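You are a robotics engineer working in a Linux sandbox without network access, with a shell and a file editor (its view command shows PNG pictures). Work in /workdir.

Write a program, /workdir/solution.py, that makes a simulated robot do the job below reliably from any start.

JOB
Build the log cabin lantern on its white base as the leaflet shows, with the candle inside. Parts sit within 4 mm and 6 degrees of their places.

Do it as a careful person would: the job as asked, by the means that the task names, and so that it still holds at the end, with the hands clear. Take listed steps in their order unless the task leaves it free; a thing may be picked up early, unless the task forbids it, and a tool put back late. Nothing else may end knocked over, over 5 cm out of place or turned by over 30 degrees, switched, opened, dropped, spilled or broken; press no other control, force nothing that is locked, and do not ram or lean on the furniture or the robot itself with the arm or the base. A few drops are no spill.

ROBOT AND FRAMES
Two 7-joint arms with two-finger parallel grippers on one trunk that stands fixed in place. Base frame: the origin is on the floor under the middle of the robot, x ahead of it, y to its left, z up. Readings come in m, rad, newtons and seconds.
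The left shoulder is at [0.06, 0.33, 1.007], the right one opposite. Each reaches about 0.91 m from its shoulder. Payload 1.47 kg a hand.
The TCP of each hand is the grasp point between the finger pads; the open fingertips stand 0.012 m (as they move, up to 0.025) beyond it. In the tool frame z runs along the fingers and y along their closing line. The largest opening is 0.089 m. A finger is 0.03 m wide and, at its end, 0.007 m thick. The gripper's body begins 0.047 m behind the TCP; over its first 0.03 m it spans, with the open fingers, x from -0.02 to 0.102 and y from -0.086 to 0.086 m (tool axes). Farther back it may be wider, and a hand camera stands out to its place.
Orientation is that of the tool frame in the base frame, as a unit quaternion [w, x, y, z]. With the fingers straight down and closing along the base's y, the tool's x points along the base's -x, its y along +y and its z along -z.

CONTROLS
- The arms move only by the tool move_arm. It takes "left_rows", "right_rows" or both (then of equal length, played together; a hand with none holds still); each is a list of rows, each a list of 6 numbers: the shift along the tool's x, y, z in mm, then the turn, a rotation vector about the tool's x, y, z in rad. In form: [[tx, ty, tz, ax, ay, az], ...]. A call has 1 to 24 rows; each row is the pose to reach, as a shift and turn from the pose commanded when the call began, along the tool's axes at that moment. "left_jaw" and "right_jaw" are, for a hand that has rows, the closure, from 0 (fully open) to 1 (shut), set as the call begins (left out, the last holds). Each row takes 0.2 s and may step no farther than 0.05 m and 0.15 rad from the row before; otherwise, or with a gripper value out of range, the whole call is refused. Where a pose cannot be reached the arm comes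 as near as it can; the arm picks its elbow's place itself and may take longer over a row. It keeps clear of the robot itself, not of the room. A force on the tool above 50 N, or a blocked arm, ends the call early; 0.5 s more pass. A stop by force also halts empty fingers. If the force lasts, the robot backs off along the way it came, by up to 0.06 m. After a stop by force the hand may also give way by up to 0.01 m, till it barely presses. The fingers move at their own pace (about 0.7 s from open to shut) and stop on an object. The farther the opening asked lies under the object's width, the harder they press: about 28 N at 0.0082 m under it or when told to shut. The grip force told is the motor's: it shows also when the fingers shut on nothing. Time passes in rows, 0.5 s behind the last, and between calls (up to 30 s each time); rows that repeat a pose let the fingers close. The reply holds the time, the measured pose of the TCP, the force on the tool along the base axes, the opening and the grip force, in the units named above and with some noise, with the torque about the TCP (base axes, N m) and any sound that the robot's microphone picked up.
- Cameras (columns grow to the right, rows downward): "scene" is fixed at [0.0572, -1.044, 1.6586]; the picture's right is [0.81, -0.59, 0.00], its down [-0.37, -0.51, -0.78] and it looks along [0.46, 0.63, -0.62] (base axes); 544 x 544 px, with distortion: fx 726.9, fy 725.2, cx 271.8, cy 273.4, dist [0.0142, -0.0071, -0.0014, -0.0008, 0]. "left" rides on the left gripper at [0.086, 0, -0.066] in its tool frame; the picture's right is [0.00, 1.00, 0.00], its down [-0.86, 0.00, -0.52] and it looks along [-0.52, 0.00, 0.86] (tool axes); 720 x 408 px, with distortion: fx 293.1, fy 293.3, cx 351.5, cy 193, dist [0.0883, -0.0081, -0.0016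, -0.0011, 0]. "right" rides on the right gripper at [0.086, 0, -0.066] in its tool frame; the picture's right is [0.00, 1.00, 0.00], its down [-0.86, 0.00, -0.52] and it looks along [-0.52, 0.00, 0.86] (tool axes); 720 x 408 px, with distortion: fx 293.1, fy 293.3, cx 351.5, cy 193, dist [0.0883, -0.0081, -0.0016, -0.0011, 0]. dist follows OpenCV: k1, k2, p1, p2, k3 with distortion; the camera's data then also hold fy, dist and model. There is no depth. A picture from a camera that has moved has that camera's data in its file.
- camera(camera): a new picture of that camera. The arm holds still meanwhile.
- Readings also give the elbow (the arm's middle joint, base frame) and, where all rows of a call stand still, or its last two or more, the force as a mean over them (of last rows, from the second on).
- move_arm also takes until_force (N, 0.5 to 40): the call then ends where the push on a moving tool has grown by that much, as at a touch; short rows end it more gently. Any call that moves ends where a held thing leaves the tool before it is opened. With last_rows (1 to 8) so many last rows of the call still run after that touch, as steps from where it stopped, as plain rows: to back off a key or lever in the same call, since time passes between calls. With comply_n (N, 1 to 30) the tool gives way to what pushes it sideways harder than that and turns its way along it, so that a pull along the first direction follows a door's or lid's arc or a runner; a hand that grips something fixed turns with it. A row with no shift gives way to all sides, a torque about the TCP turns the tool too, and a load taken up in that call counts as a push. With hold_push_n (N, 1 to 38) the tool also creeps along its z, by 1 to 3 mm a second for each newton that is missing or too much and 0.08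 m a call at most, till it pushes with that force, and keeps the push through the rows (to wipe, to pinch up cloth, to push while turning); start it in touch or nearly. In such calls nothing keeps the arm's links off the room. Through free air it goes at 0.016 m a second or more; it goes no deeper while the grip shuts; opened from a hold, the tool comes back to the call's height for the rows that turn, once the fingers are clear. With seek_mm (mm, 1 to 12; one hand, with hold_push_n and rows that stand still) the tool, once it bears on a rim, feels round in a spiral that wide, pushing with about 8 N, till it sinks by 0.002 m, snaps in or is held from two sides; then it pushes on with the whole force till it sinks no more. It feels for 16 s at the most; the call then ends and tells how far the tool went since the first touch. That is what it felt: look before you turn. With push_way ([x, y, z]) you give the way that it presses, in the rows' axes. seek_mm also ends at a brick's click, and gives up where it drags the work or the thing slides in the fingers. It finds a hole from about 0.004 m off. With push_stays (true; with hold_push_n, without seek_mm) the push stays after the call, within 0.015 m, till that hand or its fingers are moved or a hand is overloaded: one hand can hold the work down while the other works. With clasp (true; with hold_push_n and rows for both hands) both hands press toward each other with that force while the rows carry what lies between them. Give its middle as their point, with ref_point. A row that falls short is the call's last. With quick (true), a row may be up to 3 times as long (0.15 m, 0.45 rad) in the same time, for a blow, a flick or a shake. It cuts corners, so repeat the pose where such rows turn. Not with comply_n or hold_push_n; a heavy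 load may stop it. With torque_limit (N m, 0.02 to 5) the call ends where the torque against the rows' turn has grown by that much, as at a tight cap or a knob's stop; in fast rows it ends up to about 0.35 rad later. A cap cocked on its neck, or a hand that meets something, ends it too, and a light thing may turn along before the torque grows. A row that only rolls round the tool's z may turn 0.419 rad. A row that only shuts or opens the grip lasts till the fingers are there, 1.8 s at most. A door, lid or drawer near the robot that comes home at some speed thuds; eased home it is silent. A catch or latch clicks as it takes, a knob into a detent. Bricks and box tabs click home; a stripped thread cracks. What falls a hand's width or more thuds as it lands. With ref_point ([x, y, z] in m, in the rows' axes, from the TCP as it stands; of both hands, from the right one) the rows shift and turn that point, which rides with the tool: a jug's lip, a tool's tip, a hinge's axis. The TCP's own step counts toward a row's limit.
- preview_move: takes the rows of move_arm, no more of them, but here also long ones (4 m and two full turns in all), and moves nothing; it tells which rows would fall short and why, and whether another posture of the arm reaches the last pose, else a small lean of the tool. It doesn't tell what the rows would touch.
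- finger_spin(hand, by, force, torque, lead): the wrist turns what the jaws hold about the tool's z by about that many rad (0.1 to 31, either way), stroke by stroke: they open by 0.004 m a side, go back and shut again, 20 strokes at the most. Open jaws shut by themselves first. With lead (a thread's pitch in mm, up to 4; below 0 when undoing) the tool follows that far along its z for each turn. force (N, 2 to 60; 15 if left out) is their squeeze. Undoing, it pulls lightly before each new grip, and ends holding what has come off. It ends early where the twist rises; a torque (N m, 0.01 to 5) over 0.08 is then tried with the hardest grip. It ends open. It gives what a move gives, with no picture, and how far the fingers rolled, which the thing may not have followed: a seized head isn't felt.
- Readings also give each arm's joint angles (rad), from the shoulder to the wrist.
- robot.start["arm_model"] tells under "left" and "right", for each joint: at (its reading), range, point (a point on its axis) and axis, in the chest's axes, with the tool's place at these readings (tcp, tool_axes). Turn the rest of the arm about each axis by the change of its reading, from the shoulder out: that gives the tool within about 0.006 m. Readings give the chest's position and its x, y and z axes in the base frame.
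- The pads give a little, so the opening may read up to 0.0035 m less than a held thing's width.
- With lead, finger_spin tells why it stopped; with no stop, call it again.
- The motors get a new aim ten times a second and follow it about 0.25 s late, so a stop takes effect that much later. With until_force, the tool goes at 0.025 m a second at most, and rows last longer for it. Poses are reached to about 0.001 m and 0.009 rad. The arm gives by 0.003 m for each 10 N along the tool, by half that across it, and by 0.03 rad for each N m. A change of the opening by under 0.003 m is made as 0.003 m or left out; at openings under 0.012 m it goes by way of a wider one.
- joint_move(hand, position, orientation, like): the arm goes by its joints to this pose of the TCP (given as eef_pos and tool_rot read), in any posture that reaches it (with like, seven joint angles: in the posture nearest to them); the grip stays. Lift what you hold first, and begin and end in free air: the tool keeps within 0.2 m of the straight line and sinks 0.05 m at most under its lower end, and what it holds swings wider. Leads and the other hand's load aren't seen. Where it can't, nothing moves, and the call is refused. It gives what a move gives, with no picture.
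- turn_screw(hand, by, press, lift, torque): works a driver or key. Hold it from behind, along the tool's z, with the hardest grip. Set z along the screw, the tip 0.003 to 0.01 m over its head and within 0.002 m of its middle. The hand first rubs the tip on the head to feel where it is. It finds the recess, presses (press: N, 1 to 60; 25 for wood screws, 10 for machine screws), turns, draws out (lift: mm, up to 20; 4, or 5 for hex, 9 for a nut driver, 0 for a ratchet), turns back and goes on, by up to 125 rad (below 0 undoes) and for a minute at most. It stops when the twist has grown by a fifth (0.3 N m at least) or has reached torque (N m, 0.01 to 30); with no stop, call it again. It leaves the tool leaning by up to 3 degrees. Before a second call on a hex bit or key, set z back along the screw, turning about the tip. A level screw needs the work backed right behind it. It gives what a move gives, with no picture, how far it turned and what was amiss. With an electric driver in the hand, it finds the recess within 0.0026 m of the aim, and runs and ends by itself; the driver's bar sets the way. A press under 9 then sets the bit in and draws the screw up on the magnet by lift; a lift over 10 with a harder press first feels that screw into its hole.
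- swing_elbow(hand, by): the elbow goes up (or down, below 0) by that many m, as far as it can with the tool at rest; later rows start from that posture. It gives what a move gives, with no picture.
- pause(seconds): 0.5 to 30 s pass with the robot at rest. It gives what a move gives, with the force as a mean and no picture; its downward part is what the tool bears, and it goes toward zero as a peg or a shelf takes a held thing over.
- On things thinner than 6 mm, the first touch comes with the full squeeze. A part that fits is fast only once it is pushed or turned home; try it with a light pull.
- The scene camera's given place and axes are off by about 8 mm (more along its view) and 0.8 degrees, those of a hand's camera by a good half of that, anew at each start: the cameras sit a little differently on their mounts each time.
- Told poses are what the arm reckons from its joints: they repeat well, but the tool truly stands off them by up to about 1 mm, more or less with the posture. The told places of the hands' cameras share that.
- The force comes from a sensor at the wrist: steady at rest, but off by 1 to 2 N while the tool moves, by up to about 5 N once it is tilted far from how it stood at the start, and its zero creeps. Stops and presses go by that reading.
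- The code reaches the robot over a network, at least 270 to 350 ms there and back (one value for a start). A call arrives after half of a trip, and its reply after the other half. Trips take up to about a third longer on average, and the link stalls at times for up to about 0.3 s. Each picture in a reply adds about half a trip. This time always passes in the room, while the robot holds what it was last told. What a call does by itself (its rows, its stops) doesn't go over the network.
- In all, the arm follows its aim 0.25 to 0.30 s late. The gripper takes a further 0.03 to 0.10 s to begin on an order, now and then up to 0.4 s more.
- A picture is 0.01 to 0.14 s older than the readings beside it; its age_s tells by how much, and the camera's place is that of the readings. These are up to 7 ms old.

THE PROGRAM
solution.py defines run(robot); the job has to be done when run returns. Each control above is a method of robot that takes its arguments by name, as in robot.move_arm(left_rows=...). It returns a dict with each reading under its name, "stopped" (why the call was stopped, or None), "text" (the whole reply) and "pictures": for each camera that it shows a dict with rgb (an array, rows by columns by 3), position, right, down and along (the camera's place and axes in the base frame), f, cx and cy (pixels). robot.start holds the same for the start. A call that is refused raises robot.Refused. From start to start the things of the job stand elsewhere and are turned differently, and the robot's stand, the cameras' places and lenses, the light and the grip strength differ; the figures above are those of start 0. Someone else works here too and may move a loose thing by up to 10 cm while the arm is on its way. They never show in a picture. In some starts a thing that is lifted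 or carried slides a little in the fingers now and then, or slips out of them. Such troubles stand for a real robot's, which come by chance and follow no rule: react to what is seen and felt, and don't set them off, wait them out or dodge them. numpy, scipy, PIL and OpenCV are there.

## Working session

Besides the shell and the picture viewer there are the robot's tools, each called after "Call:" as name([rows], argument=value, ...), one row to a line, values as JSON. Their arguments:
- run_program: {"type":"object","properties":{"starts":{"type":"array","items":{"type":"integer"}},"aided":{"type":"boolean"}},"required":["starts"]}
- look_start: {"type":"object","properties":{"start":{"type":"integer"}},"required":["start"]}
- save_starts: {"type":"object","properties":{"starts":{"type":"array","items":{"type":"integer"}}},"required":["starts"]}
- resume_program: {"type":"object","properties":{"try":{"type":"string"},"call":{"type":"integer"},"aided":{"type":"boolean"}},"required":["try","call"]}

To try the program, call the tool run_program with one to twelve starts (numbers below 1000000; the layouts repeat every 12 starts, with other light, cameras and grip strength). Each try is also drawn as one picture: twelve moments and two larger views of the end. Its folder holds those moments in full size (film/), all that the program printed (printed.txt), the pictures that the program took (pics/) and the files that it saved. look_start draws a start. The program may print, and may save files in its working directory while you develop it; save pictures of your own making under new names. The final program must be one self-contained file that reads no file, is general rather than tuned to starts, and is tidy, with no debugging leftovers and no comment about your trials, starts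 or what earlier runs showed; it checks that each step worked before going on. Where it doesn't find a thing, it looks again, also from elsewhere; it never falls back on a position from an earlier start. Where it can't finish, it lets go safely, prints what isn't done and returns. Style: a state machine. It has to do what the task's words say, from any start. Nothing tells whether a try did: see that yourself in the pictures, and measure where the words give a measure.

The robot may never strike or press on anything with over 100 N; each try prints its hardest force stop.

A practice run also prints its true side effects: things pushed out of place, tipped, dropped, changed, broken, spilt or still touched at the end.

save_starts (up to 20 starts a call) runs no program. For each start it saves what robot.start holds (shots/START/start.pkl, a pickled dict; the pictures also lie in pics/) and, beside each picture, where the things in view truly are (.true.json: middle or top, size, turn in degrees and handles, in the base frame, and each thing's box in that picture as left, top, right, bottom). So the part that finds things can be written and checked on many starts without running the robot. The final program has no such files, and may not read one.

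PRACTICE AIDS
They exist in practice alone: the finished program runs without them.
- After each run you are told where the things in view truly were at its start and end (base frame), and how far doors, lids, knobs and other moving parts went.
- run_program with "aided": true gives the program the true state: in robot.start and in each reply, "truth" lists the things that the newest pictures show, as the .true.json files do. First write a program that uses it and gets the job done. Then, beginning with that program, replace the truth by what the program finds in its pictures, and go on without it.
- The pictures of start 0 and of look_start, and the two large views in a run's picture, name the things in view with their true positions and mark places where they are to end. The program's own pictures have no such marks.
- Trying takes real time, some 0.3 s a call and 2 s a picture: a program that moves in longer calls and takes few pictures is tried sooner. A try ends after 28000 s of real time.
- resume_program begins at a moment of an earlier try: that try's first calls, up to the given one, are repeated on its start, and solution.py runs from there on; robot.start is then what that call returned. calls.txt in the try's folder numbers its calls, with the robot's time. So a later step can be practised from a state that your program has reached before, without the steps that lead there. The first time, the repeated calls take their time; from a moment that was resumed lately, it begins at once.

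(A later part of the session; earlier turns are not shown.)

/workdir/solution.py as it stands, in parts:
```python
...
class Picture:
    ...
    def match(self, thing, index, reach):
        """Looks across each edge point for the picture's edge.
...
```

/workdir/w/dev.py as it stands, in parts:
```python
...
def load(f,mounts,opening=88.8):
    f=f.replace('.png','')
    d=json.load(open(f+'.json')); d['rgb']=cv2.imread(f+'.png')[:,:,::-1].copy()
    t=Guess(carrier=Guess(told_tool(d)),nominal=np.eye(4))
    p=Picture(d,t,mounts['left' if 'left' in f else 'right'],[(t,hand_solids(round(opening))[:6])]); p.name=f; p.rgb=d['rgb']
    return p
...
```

View /workdir/w/sh201.png

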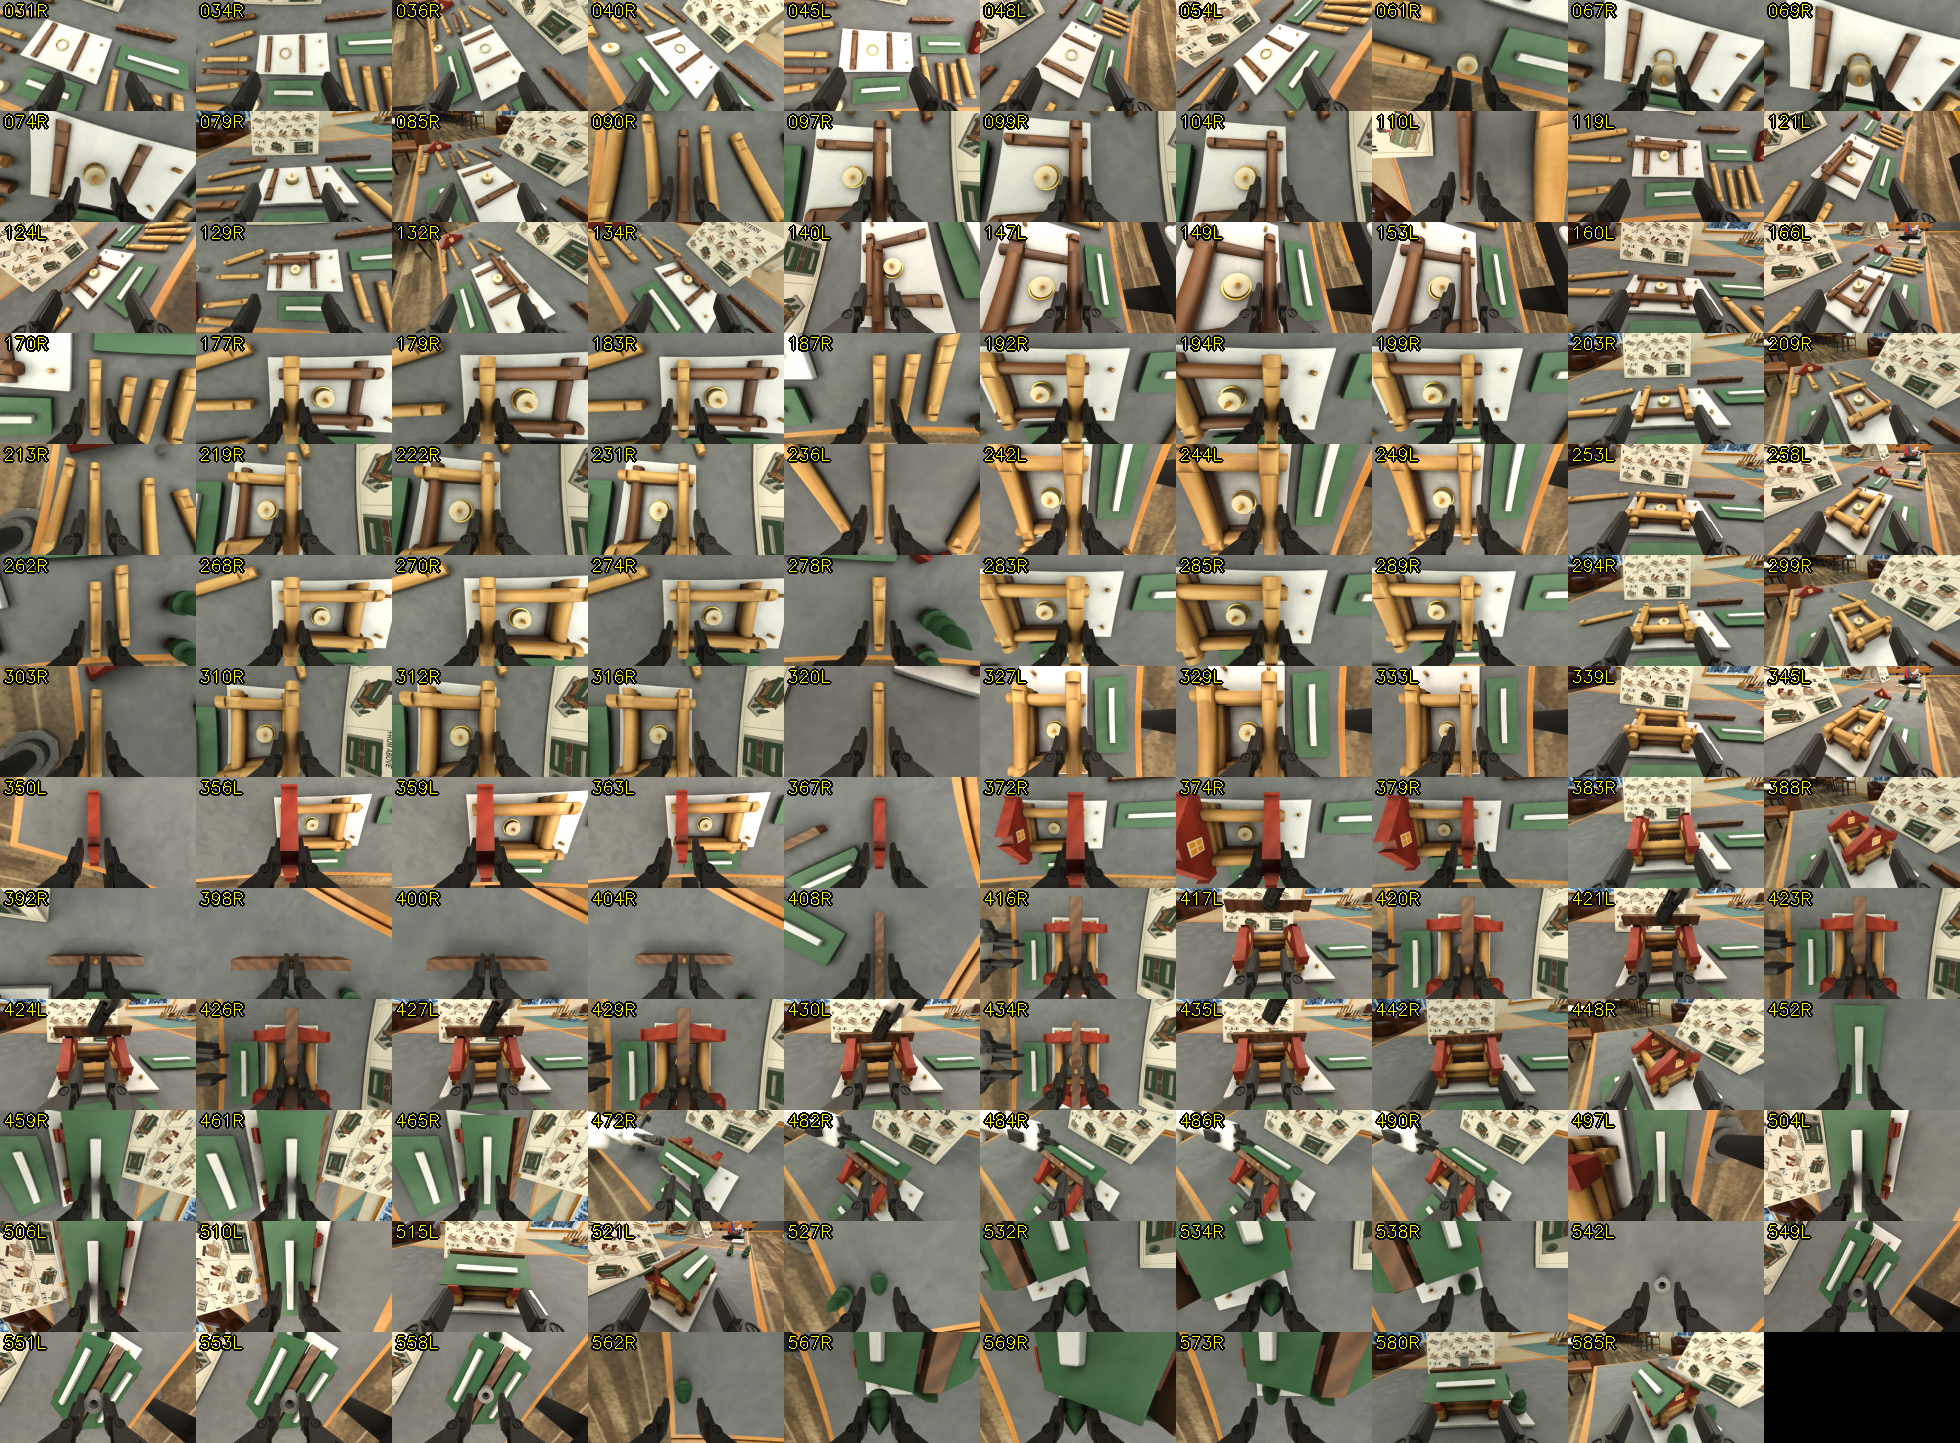

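View /workdir/w/sh204.png

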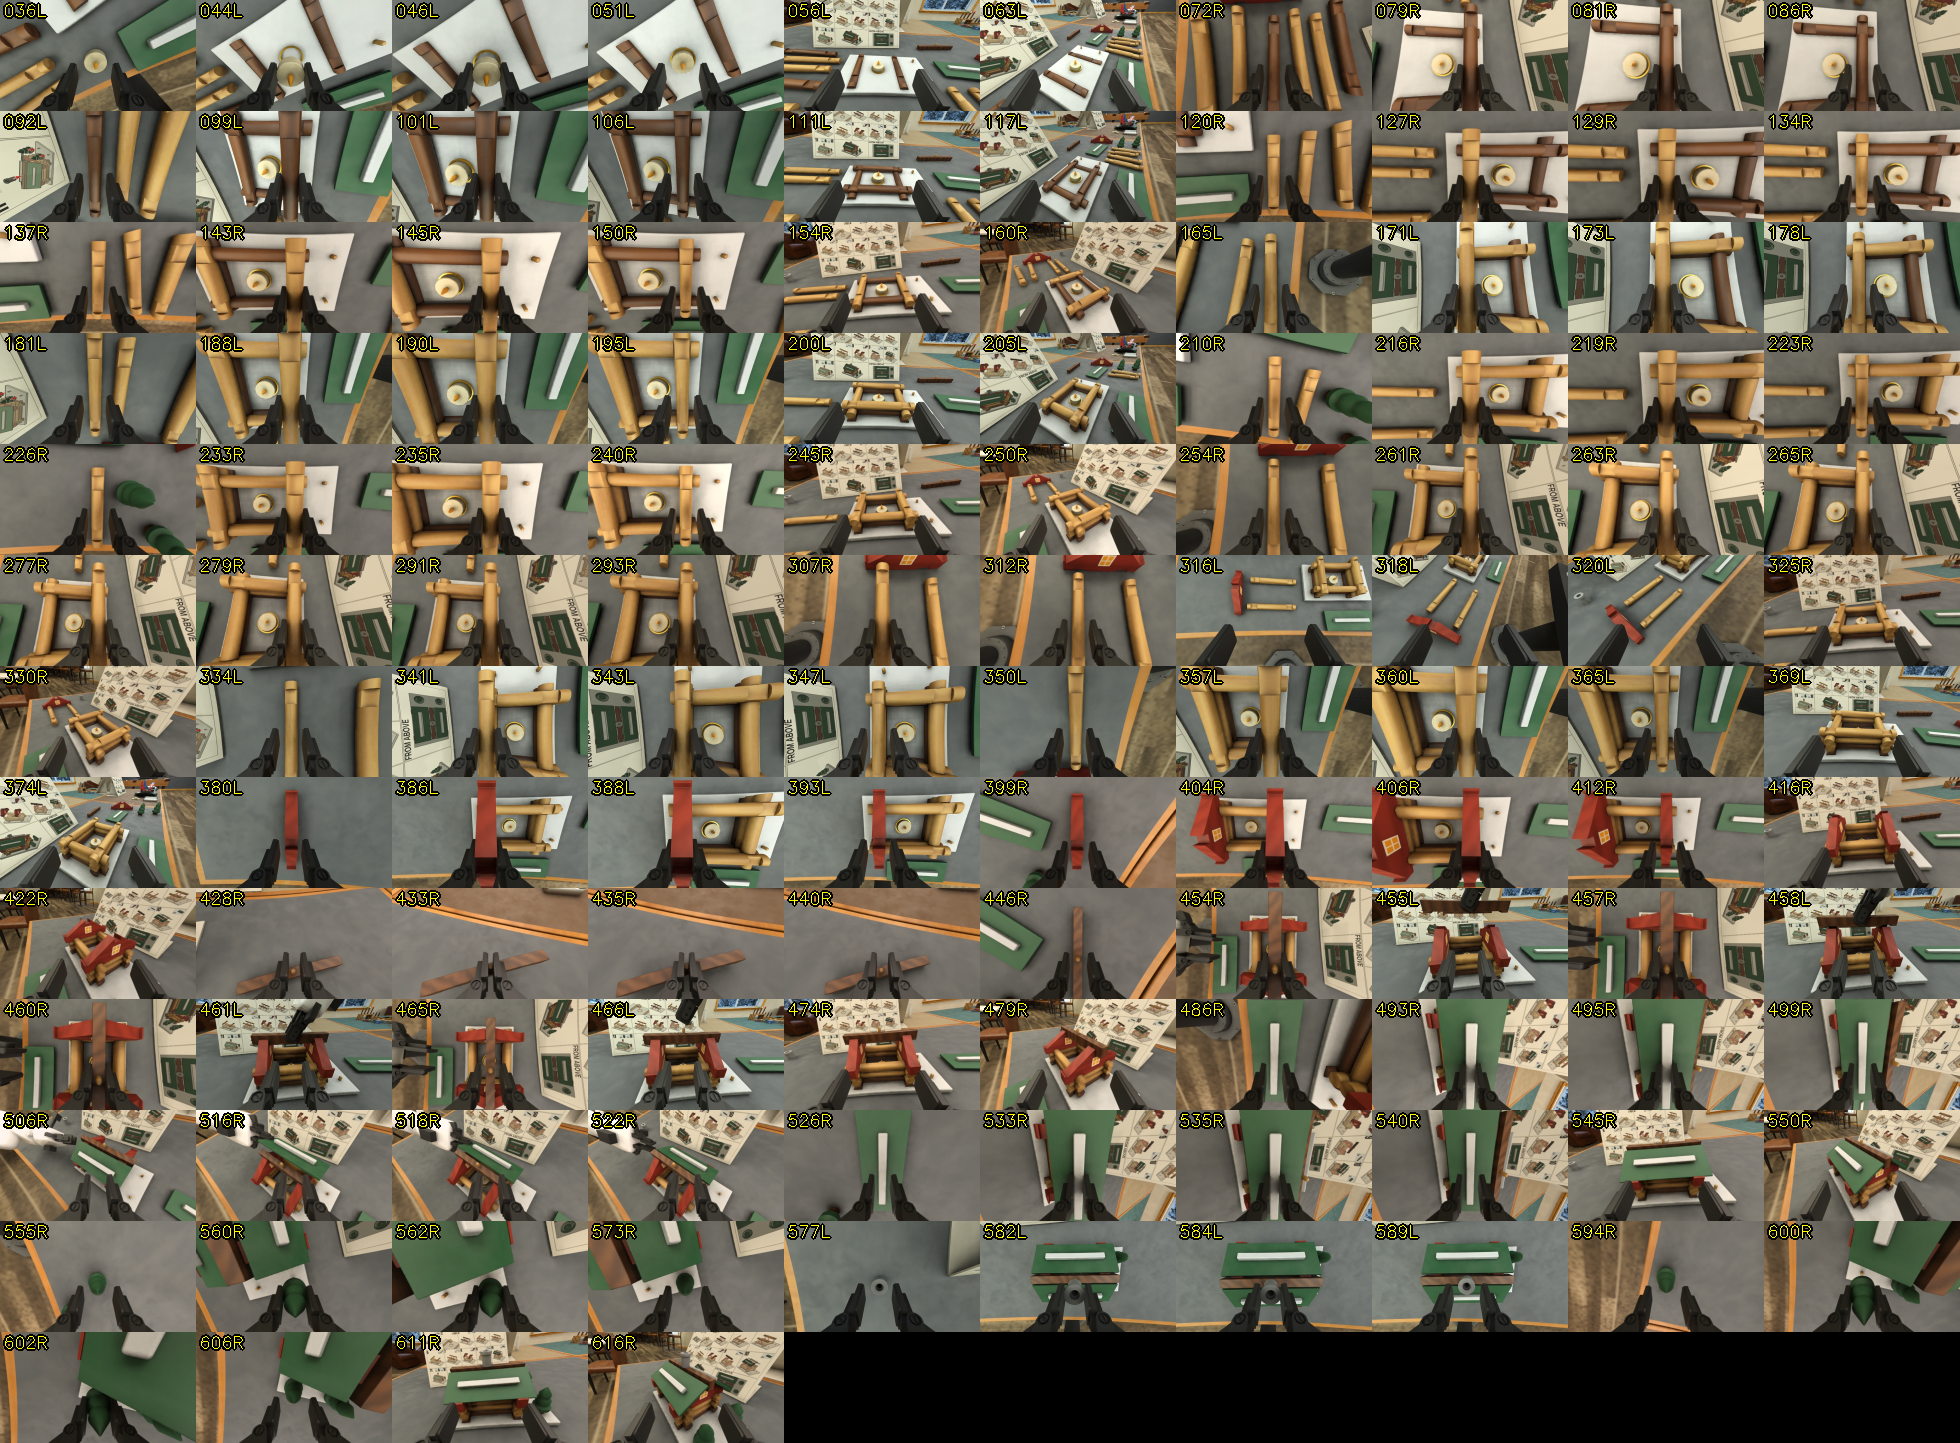

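View /workdir/w/sh206.png

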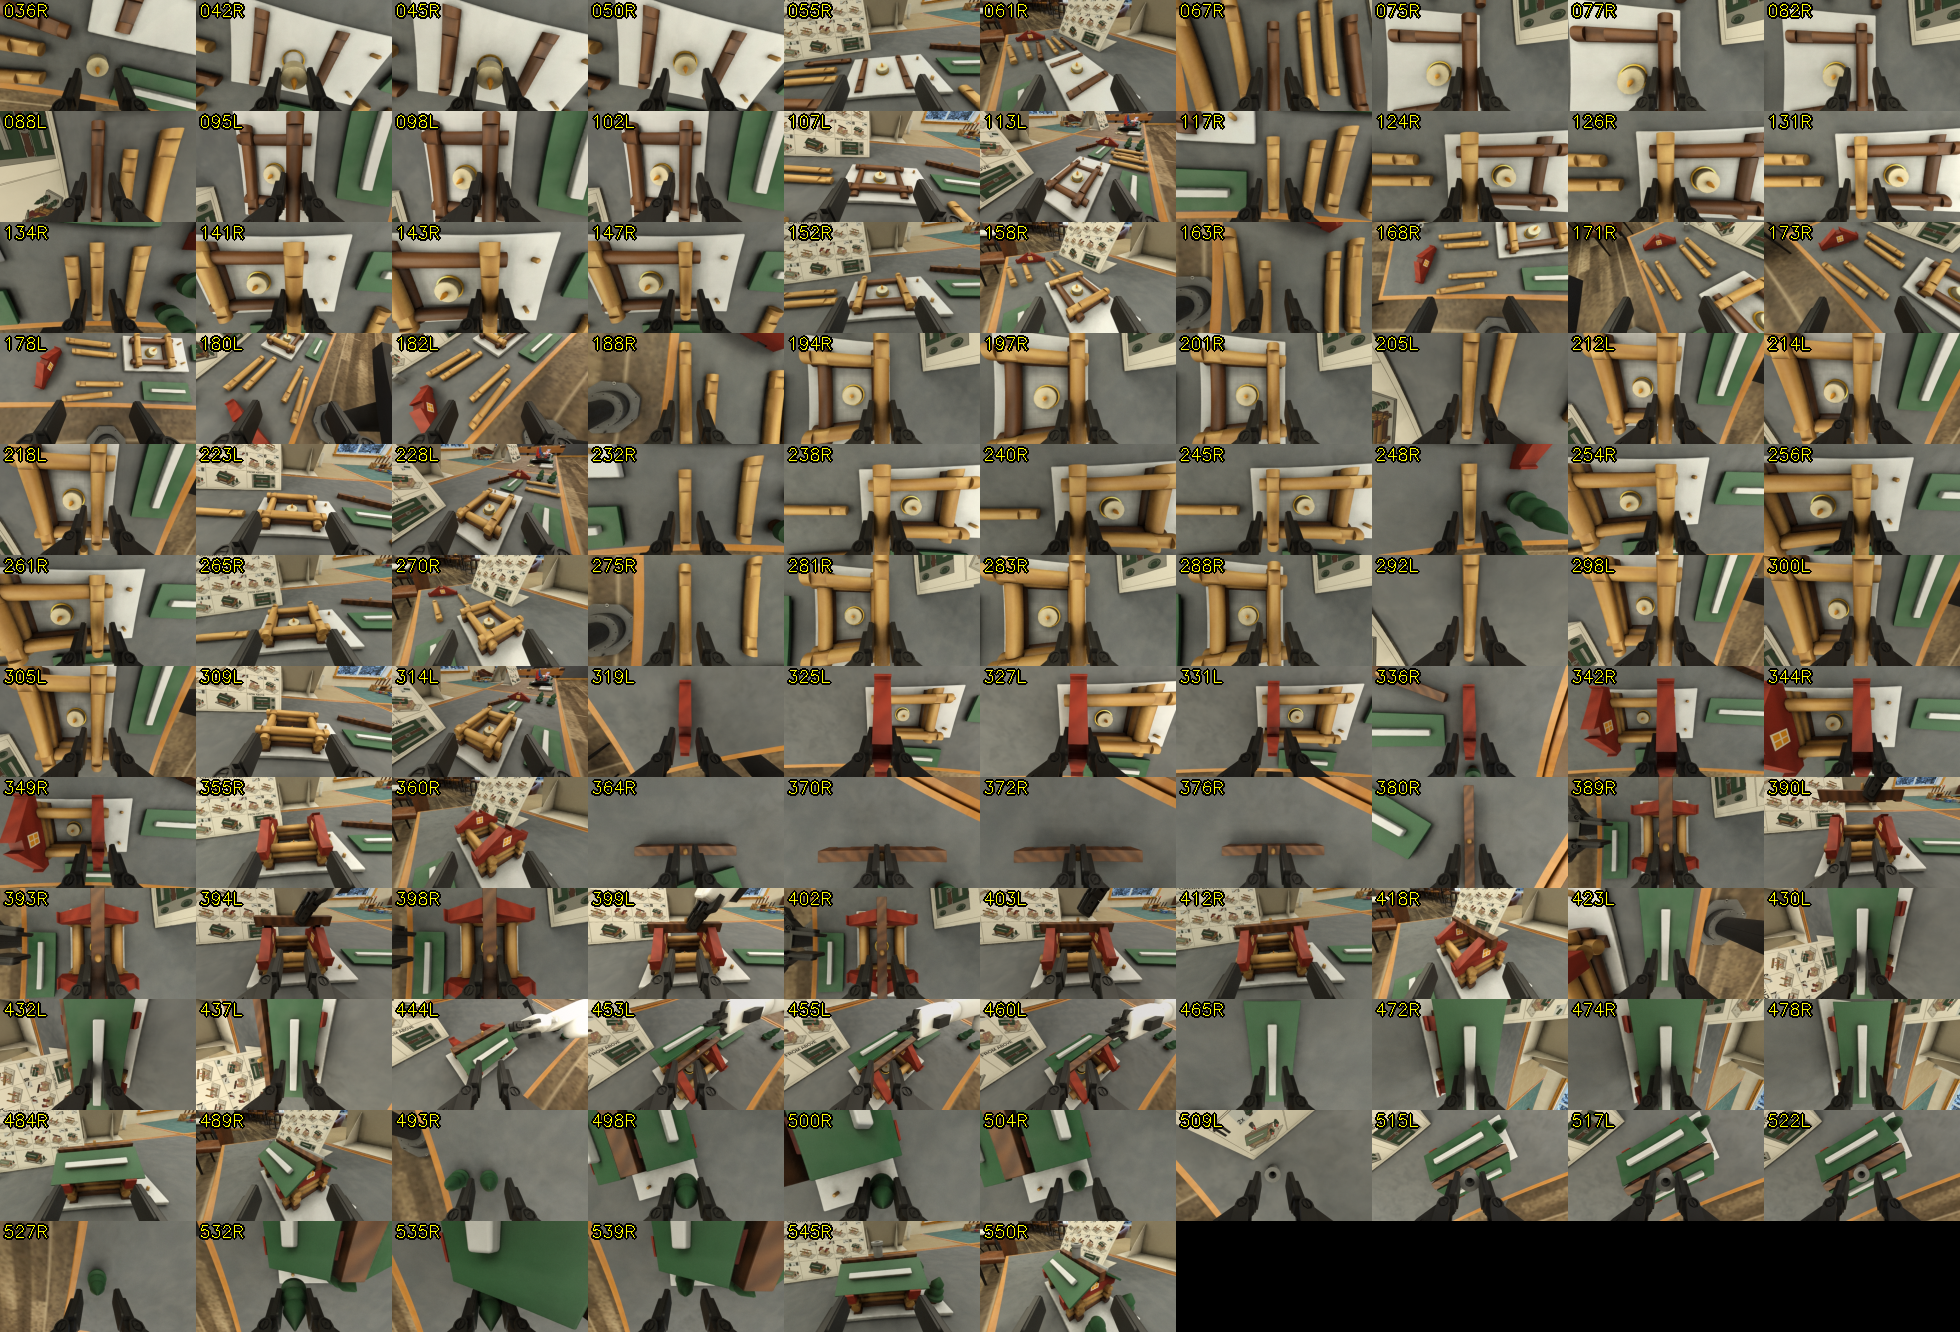

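View /workdir/w/sh211.png

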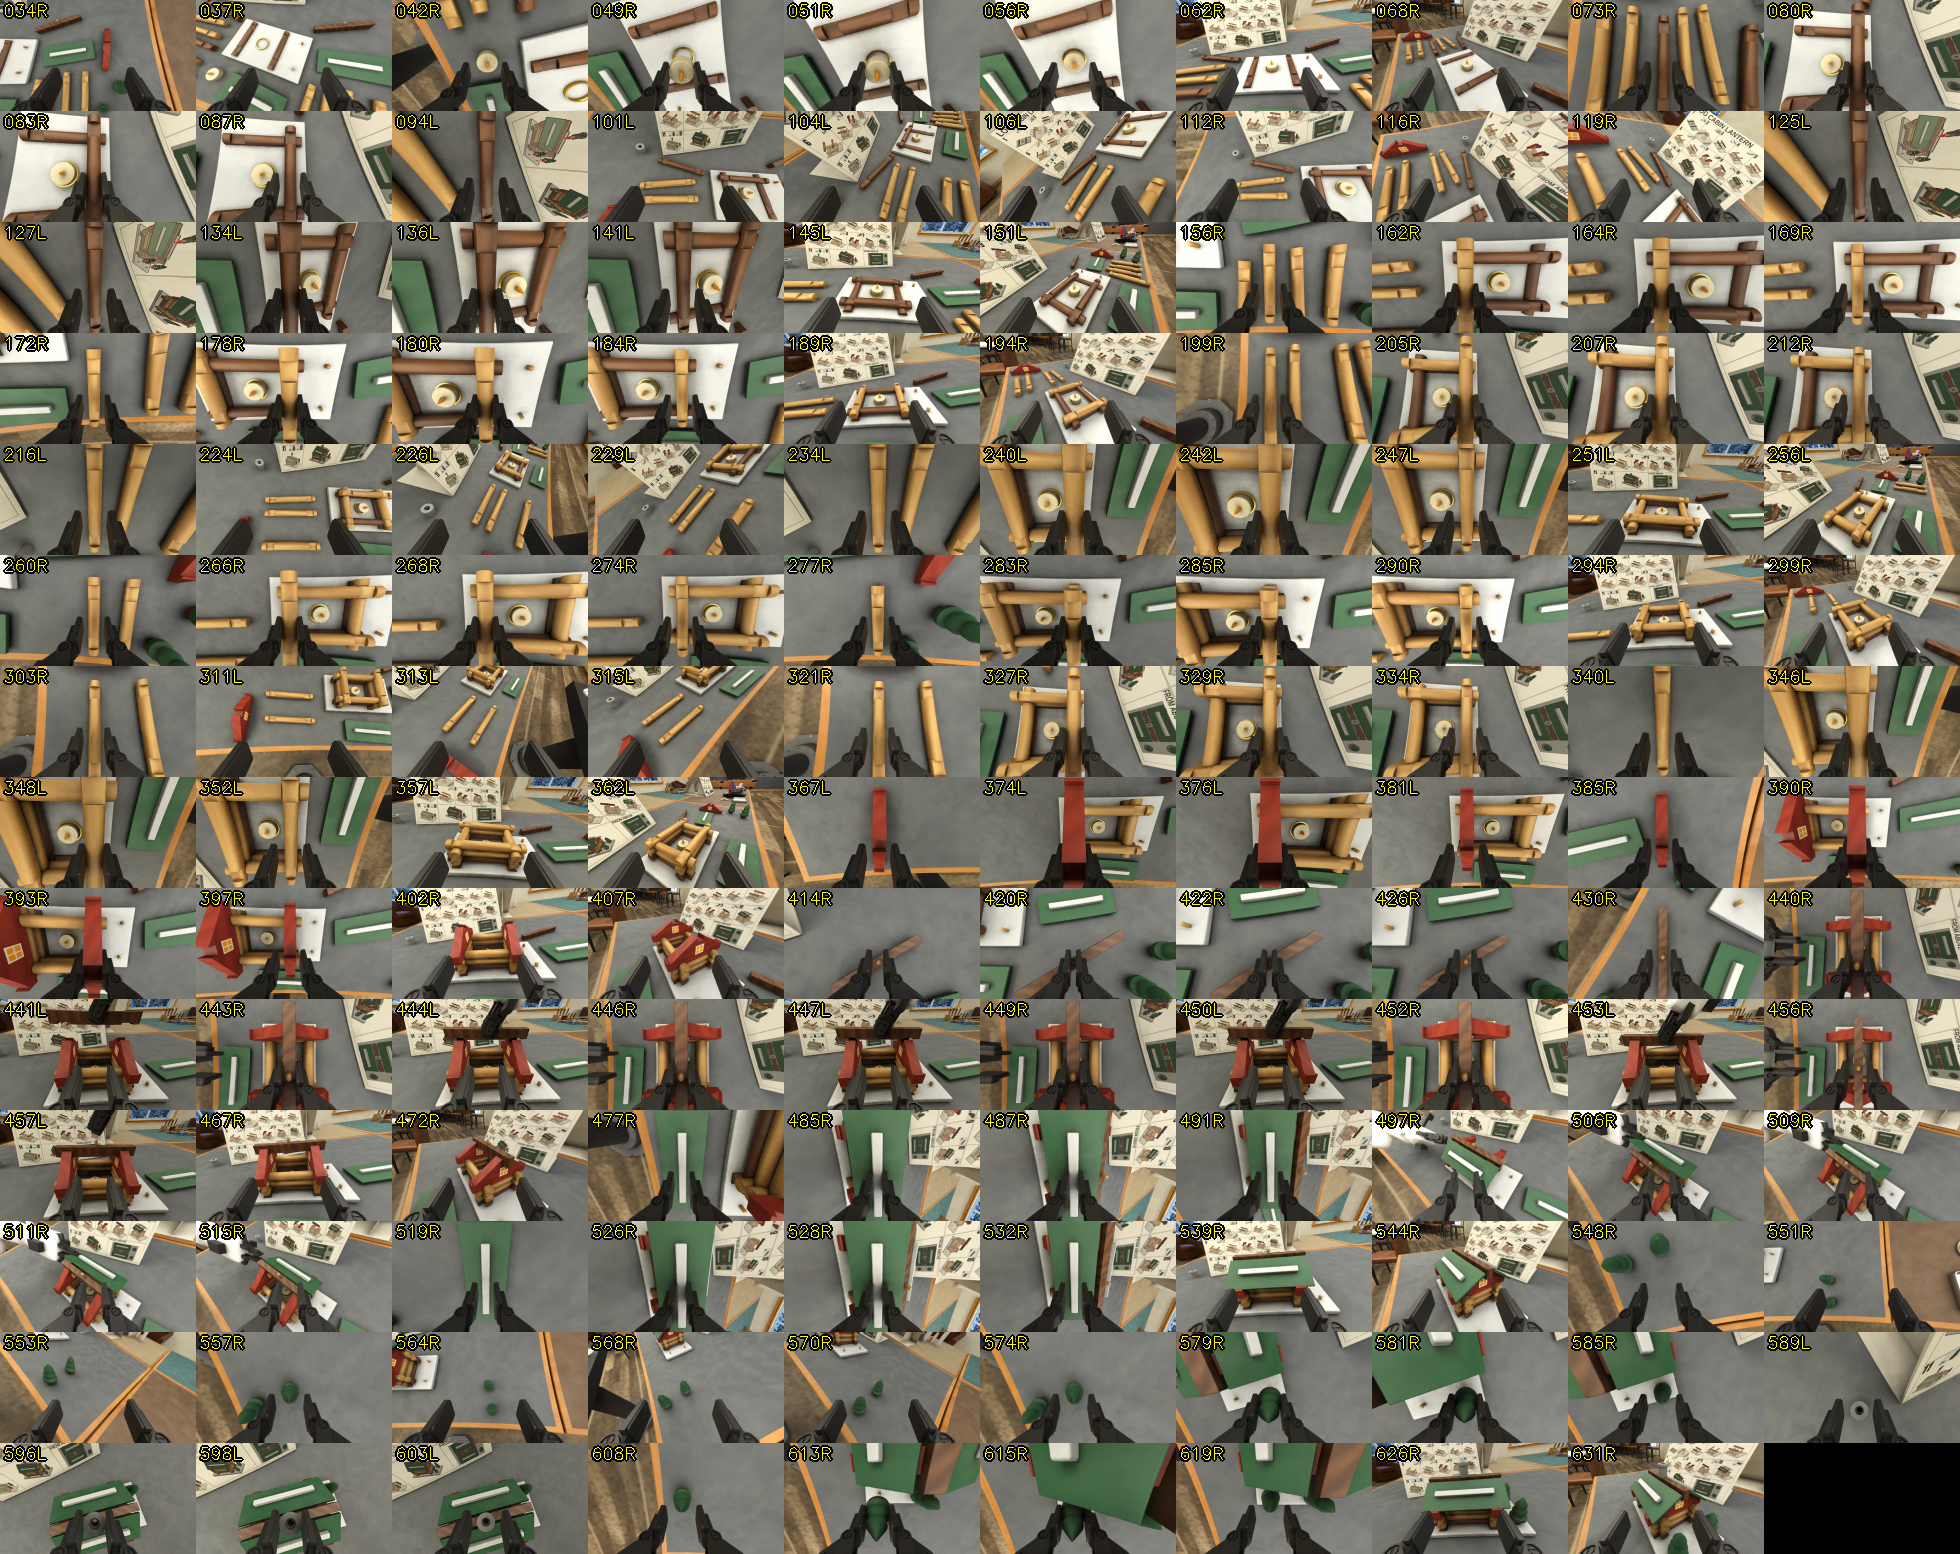

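View /workdir/w/sh205b.png

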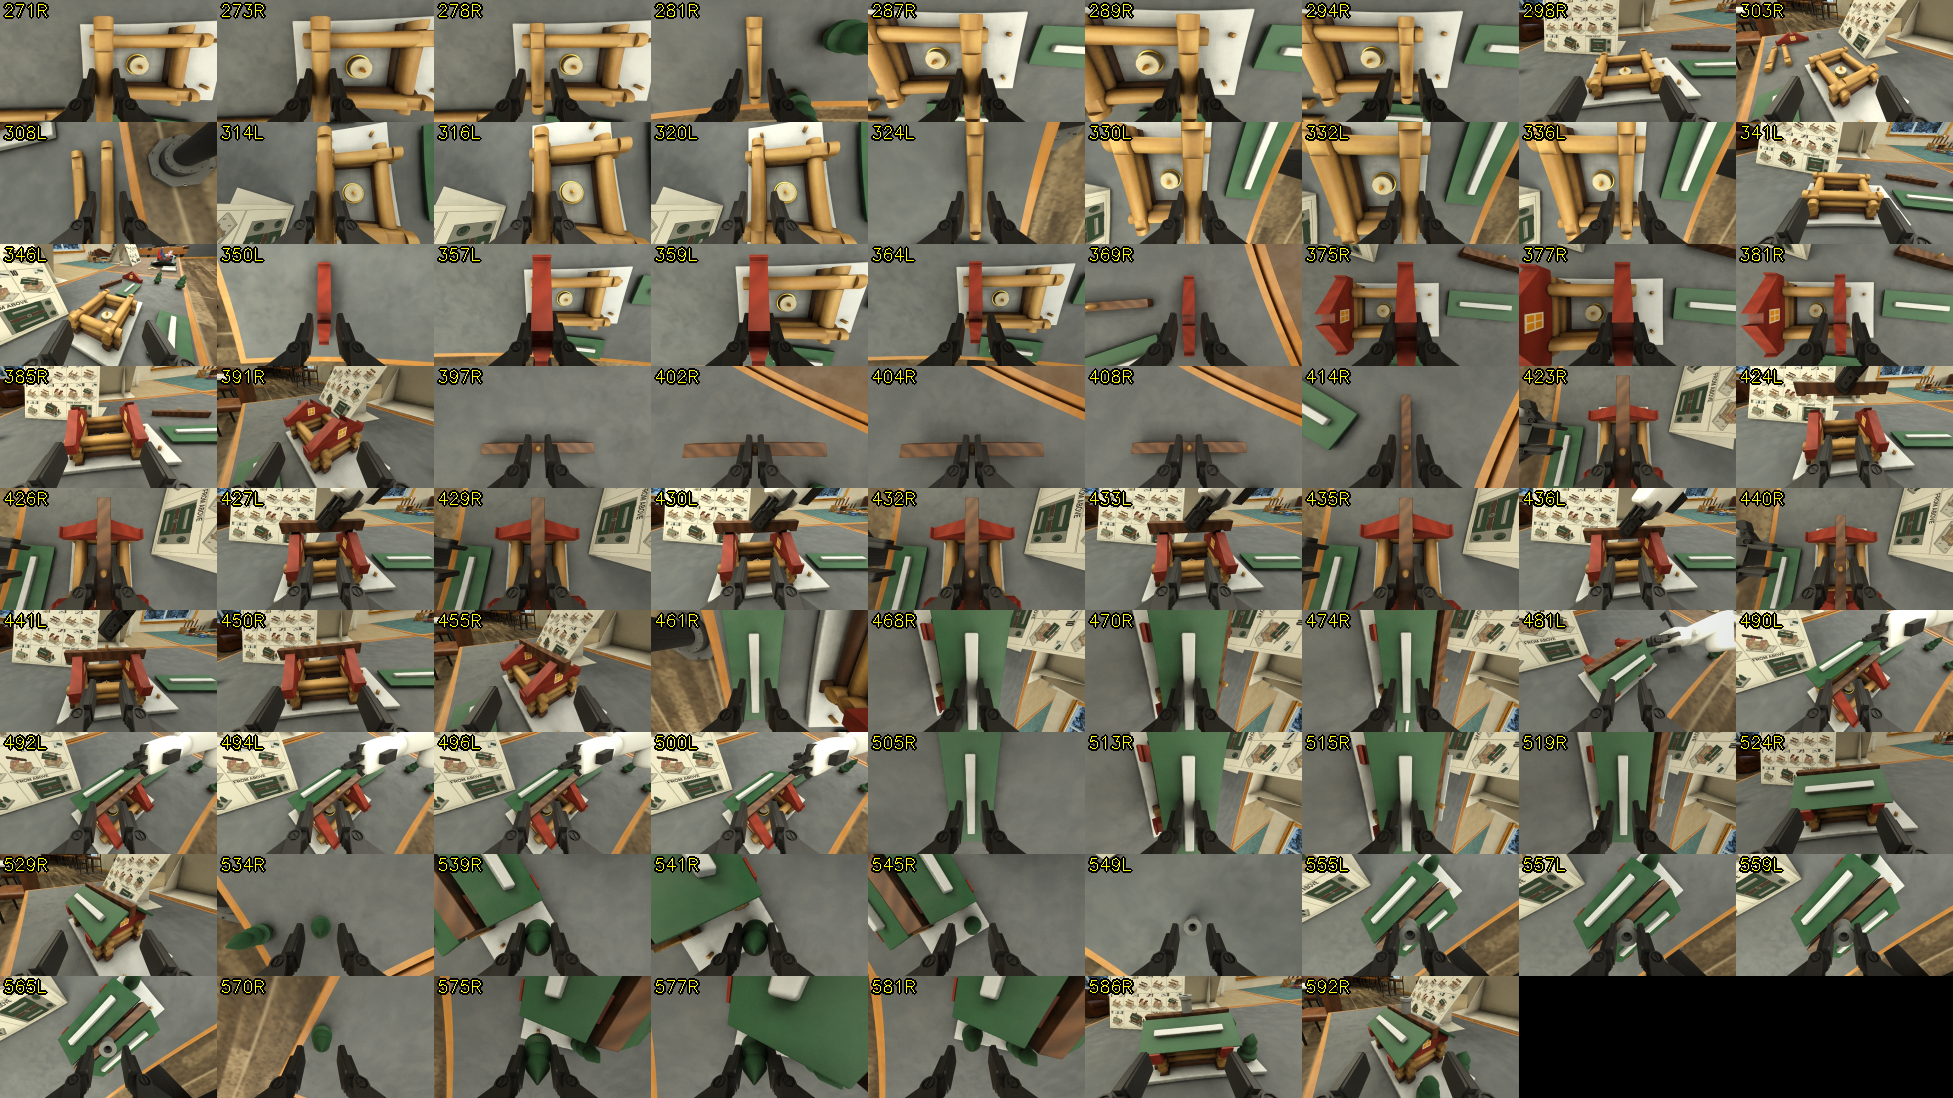

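```bash
cd /workdir && cat > w/around.py <<'EOF'
import sys, glob, os
run = sys.argv[1]
calls = [l.split() for l in open(f"runs/{run}/calls.txt")]
pics = sorted({os.path.basename(f)[:-4] for f in glob.glob(f"runs/{run}/pics/*.png")})
pics = [p for p in pics if not p.startswith('000')]
cams = [i for i, c in enumerate(calls) if c[3] == 'camera']
print(run, len(pics), len(cams))
at = dict(zip(cams, pics))
for want in sys.argv[2:]:
    i = next(i for i, p in at.items() if p.startswith(want))
    print('--', want)
    print('  ' + ' | '.join(f"{calls[j][0]}:{calls[j][3][:5]} {float(calls[j][1]) - float(calls[j-1][1]):.1f}s {at.get(j, '')}" for j in range(i, i + 11)))
EOF
python w/around.py 043_start201 090 110; python w/around.py 043_start211 073 094 216 303 548 557 574; python w/around.py 043_start206 163
python - <<'EOF'
import cv2, numpy as np
sel = [("201","110_left"),("201","119_left"),("201","140_left"),
       ("211","094_left"),("211","101_left"),("211","125_left"),
       ("211","216_left"),("211","224_left"),("211","234_left"),
       ("211","548_right"),("211","557_right"),("211","574_right")]
ims=[]
for s,n in sel:
    im=cv2.resize(cv2.imread(f"/workdir/runs/043_start{s}/pics/{n}.png"),(600,340),interpolation=cv2.INTER_AREA)
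    cv2.putText(im,f"{s} {n}",(4,20),0,0.7,(0,0,0),4);cv2.putText(im,f"{s} {n}",(4,20),0,0.7,(0,255,255),1)
    ims.append(im)
cv2.imwrite("/workdir/w/zoom.png",np.vstack([np.hstack(ims[i:i+3]) for i in range(0,12,3)]))
EOF
```

```text
043_start201 136 136
-- 090
  70:camer 0.3s 090_right | 71:move_ 3.6s  | 72:move_ 1.2s  | 73:move_ 2.1s  | 74:joint 1.8s  | 75:joint 1.9s  | 76:camer 0.4s 097_right | 77:move_ 3.6s  | 78:camer 0.4s 099_right | 79:move_ 4.8s  | 80:move_ 1.3s 
-- 110
  87:camer 0.3s 110_left | 88:move_ 2.6s  | 89:move_ 1.2s  | 90:move_ 2.1s  | 91:joint 2.0s  | 92:joint 1.8s  | 93:joint 3.4s  | 94:move_ 1.8s  | 95:camer 0.4s 119_left | 96:joint 5.4s  | 97:camer 0.3s 121_left
043_start211 145 145
-- 073
  57:camer 0.4s 073_right | 58:move_ 4.2s  | 59:move_ 1.2s  | 60:move_ 2.1s  | 61:joint 1.9s  | 62:joint 2.0s  | 63:camer 0.3s 080_right | 64:move_ 3.6s  | 65:camer 0.4s 083_right | 66:move_ 4.5s  | 67:move_ 1.3s 
-- 094
  74:camer 0.3s 094_left | 75:move_ 4.2s  | 76:move_ 1.3s  | 77:move_ 1.7s  | 78:joint 3.0s  | 79:move_ 1.8s  | 80:camer 0.3s 101_left | 81:joint 5.3s  | 82:camer 0.3s 104_left | 83:joint 6.4s  | 84:camer 0.4s 106_left
-- 216
  182:camer 0.4s 216_left | 183:move_ 3.8s  | 184:move_ 1.4s  | 185:move_ 2.1s  | 186:joint 2.3s  | 187:joint 2.8s  | 188:move_ 1.7s  | 189:camer 0.4s 224_left | 190:joint 4.5s  | 191:camer 0.4s 226_left | 192:joint 2.5s 
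-- 303
  263:camer 0.3s 303_right | 264:move_ 3.9s  | 265:move_ 1.4s  | 266:move_ 1.6s  | 267:joint 3.4s  | 268:joint 2.8s  | 269:joint 2.5s  | 270:camer 0.3s 311_left | 271:joint 4.7s  | 272:camer 0.3s 313_left | 273:joint 2.9s 
-- 548
  496:camer 0.3s 548_right | 497:joint 2.9s  | 498:move_ 1.4s  | 499:camer 0.4s 551_right | 500:joint 2.6s  | 501:camer 0.3s 553_right | 502:move_ 3.4s  | 503:joint 2.2s  | 504:joint 1.2s  | 505:camer 0.4s 557_right | 506:move_ 4.4s 
-- 557
  505:camer 0.4s 557_right | 506:move_ 4.4s  | 507:move_ 1.3s  | 508:move_ 2.2s  | 509:joint 2.2s  | 510:joint 2.3s  | 511:move_ 1.7s  | 512:camer 0.4s 564_right | 513:joint 2.7s  | 514:joint 2.3s  | 515:camer 0.3s 568_right
-- 574
  521:camer 0.4s 574_right | 522:move_ 4.3s  | 523:move_ 2.1s  | 524:move_ 2.5s  | 525:joint 2.1s  | 526:camer 0.4s 579_right | 527:move_ 3.8s  | 528:camer 0.3s 581_right | 529:move_ 5.3s  | 530:move_ 1.3s  | 531:move_ 2.3s 
043_start206 124 124
-- 163
  135:camer 0.3s 163_right | 136:joint 2.9s  | 137:joint 2.7s  | 138:move_ 1.5s  | 139:camer 0.2s 168_right | 140:joint 2.1s  | 141:joint 1.8s  | 142:camer 0.3s 171_right | 143:joint 2.8s  | 144:camer 0.3s 173_right | 145:joint 2.7s 
```

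View /workdir/w/zoom.png

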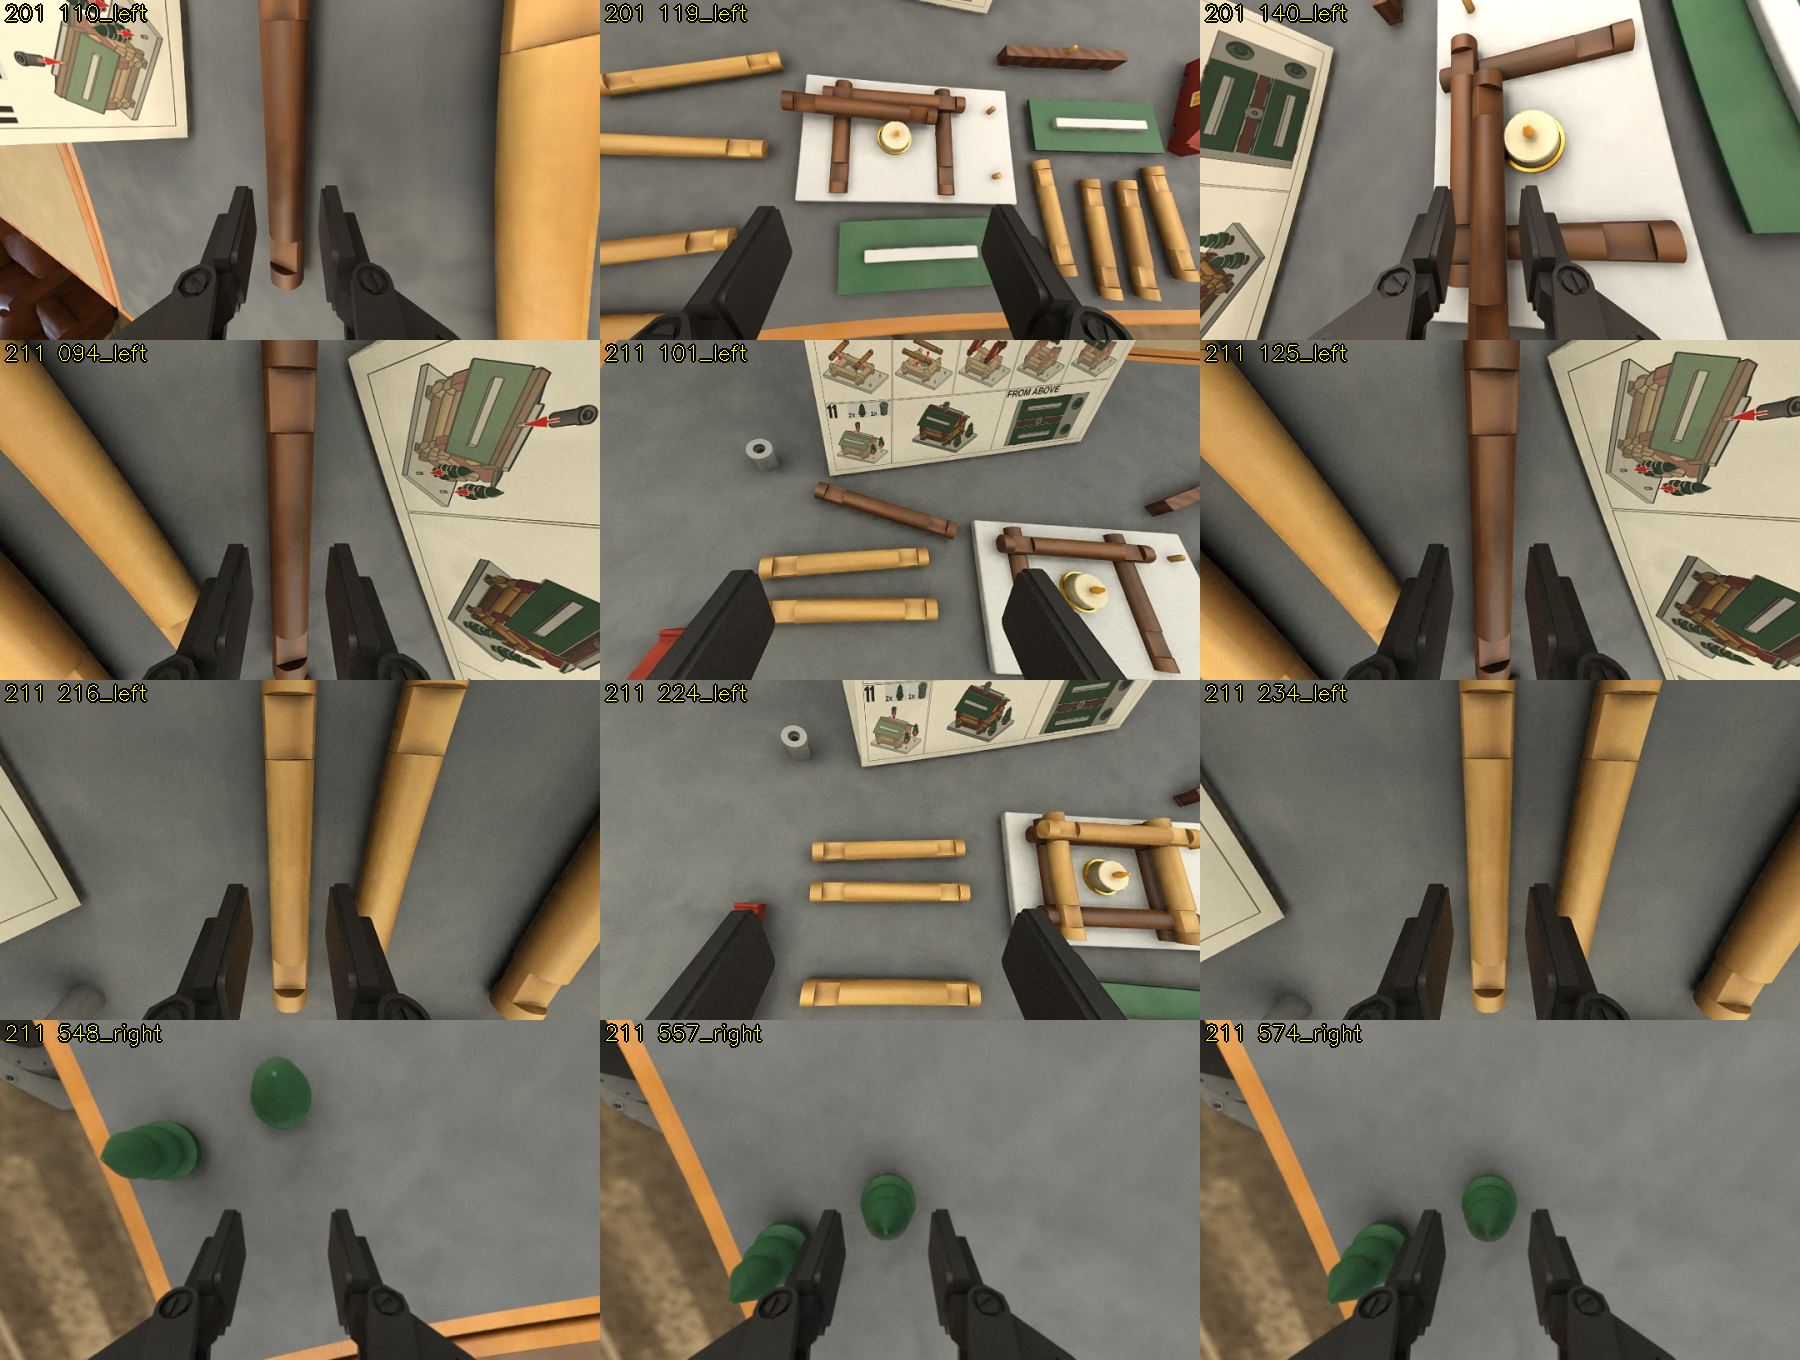

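```bash
cd /workdir && python - <<'EOF'
import glob, os, json, re
import numpy as np
for s in range(200, 212):
    run = f"runs/043_start{s}"
    calls = [l.split() for l in open(f"{run}/calls.txt")]
    pics = [p for p in sorted({os.path.basename(f)[:-4] for f in glob.glob(f"{run}/pics/*.png")}) if not p.startswith('000')]
    code = ''.join(c[3][0] for c in calls)
    at = dict(zip([i for i, c in enumerate(code) if c == 'c'], pics))
    # pictures from high above and looking down are those of a search (or of the first survey)
    high = []
    for i, p in at.items():
        d = json.load(open(f"{run}/pics/{p}.json"))
        if i > 28 and re.match(r'cj+m?j*cj+m?j*c', code[i:]) and d['along'][2] < -0.8:
            high.append(p)
    print(s, len(calls), 'searches at:', high)
EOF
md5sum solution.py runs/043_start2*/solution.py | awk '{print $1}' | sort | uniq -c; grep -nE "open\(|truth|pickle|imwrite|np\.save|np\.load" solution.py; python -m py_compile solution.py && echo compiles
```

```text
200 488 searches at: ['051_right', '103_left', '147_right', '200_left', '243_right', '290_left', '335_right', '526_right']
201 533 searches at: ['045_left', '048_left', '074_right', '119_left', '121_left', '129_right', '132_right', '153_left', '199_right', '249_left', '289_right', '333_left', '379_right', '573_right']
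202 477 searches at: ['048_left', '097_left', '142_right', '189_left', '234_right', '283_left', '327_right', '517_right']
203 477 searches at: ['057_right', '105_left', '150_right', '197_left', '240_right', '285_left', '330_right', '516_right']
204 564 searches at: ['051_left', '106_left', '150_right', '195_left', '240_right', '312_right', '316_left', '318_left', '320_left', '365_left', '412_right', '606_right']
205 540 searches at: ['050_right', '054_right', '056_right', '059_right', '063_left', '109_right', '163_left', '206_right', '251_left', '294_right', '336_left', '381_right', '581_right']
206 501 searches at: ['050_right', '102_left', '147_right', '163_right', '168_right', '171_right', '173_right', '178_left', '180_left', '218_left', '261_right', '305_left', '349_right', '539_right']
207 481 searches at: ['046_right', '098_left', '144_right', '192_left', '235_right', '282_left', '330_right', '519_right']
208 477 searches at: ['046_right', '098_left', '143_right', '190_left', '232_right', '282_left', '328_right', '514_right']
209 479 searches at: ['054_right', '106_left', '152_right', '196_left', '240_right', '283_left', '330_right', '518_right']
210 483 searches at: ['052_left', '101_left', '147_right', '195_left', '239_right', '284_right', '330_left', '521_right']
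211 578 searches at: ['056_right', '101_left', '112_right', '141_left', '184_right', '224_left', '247_left', '290_right', '311_left', '313_left', '352_left', '397_right', '548_right', '564_right', '619_right']
     13 d5efe1cc75cf7f91d3d1e739735aa533
compiles
```

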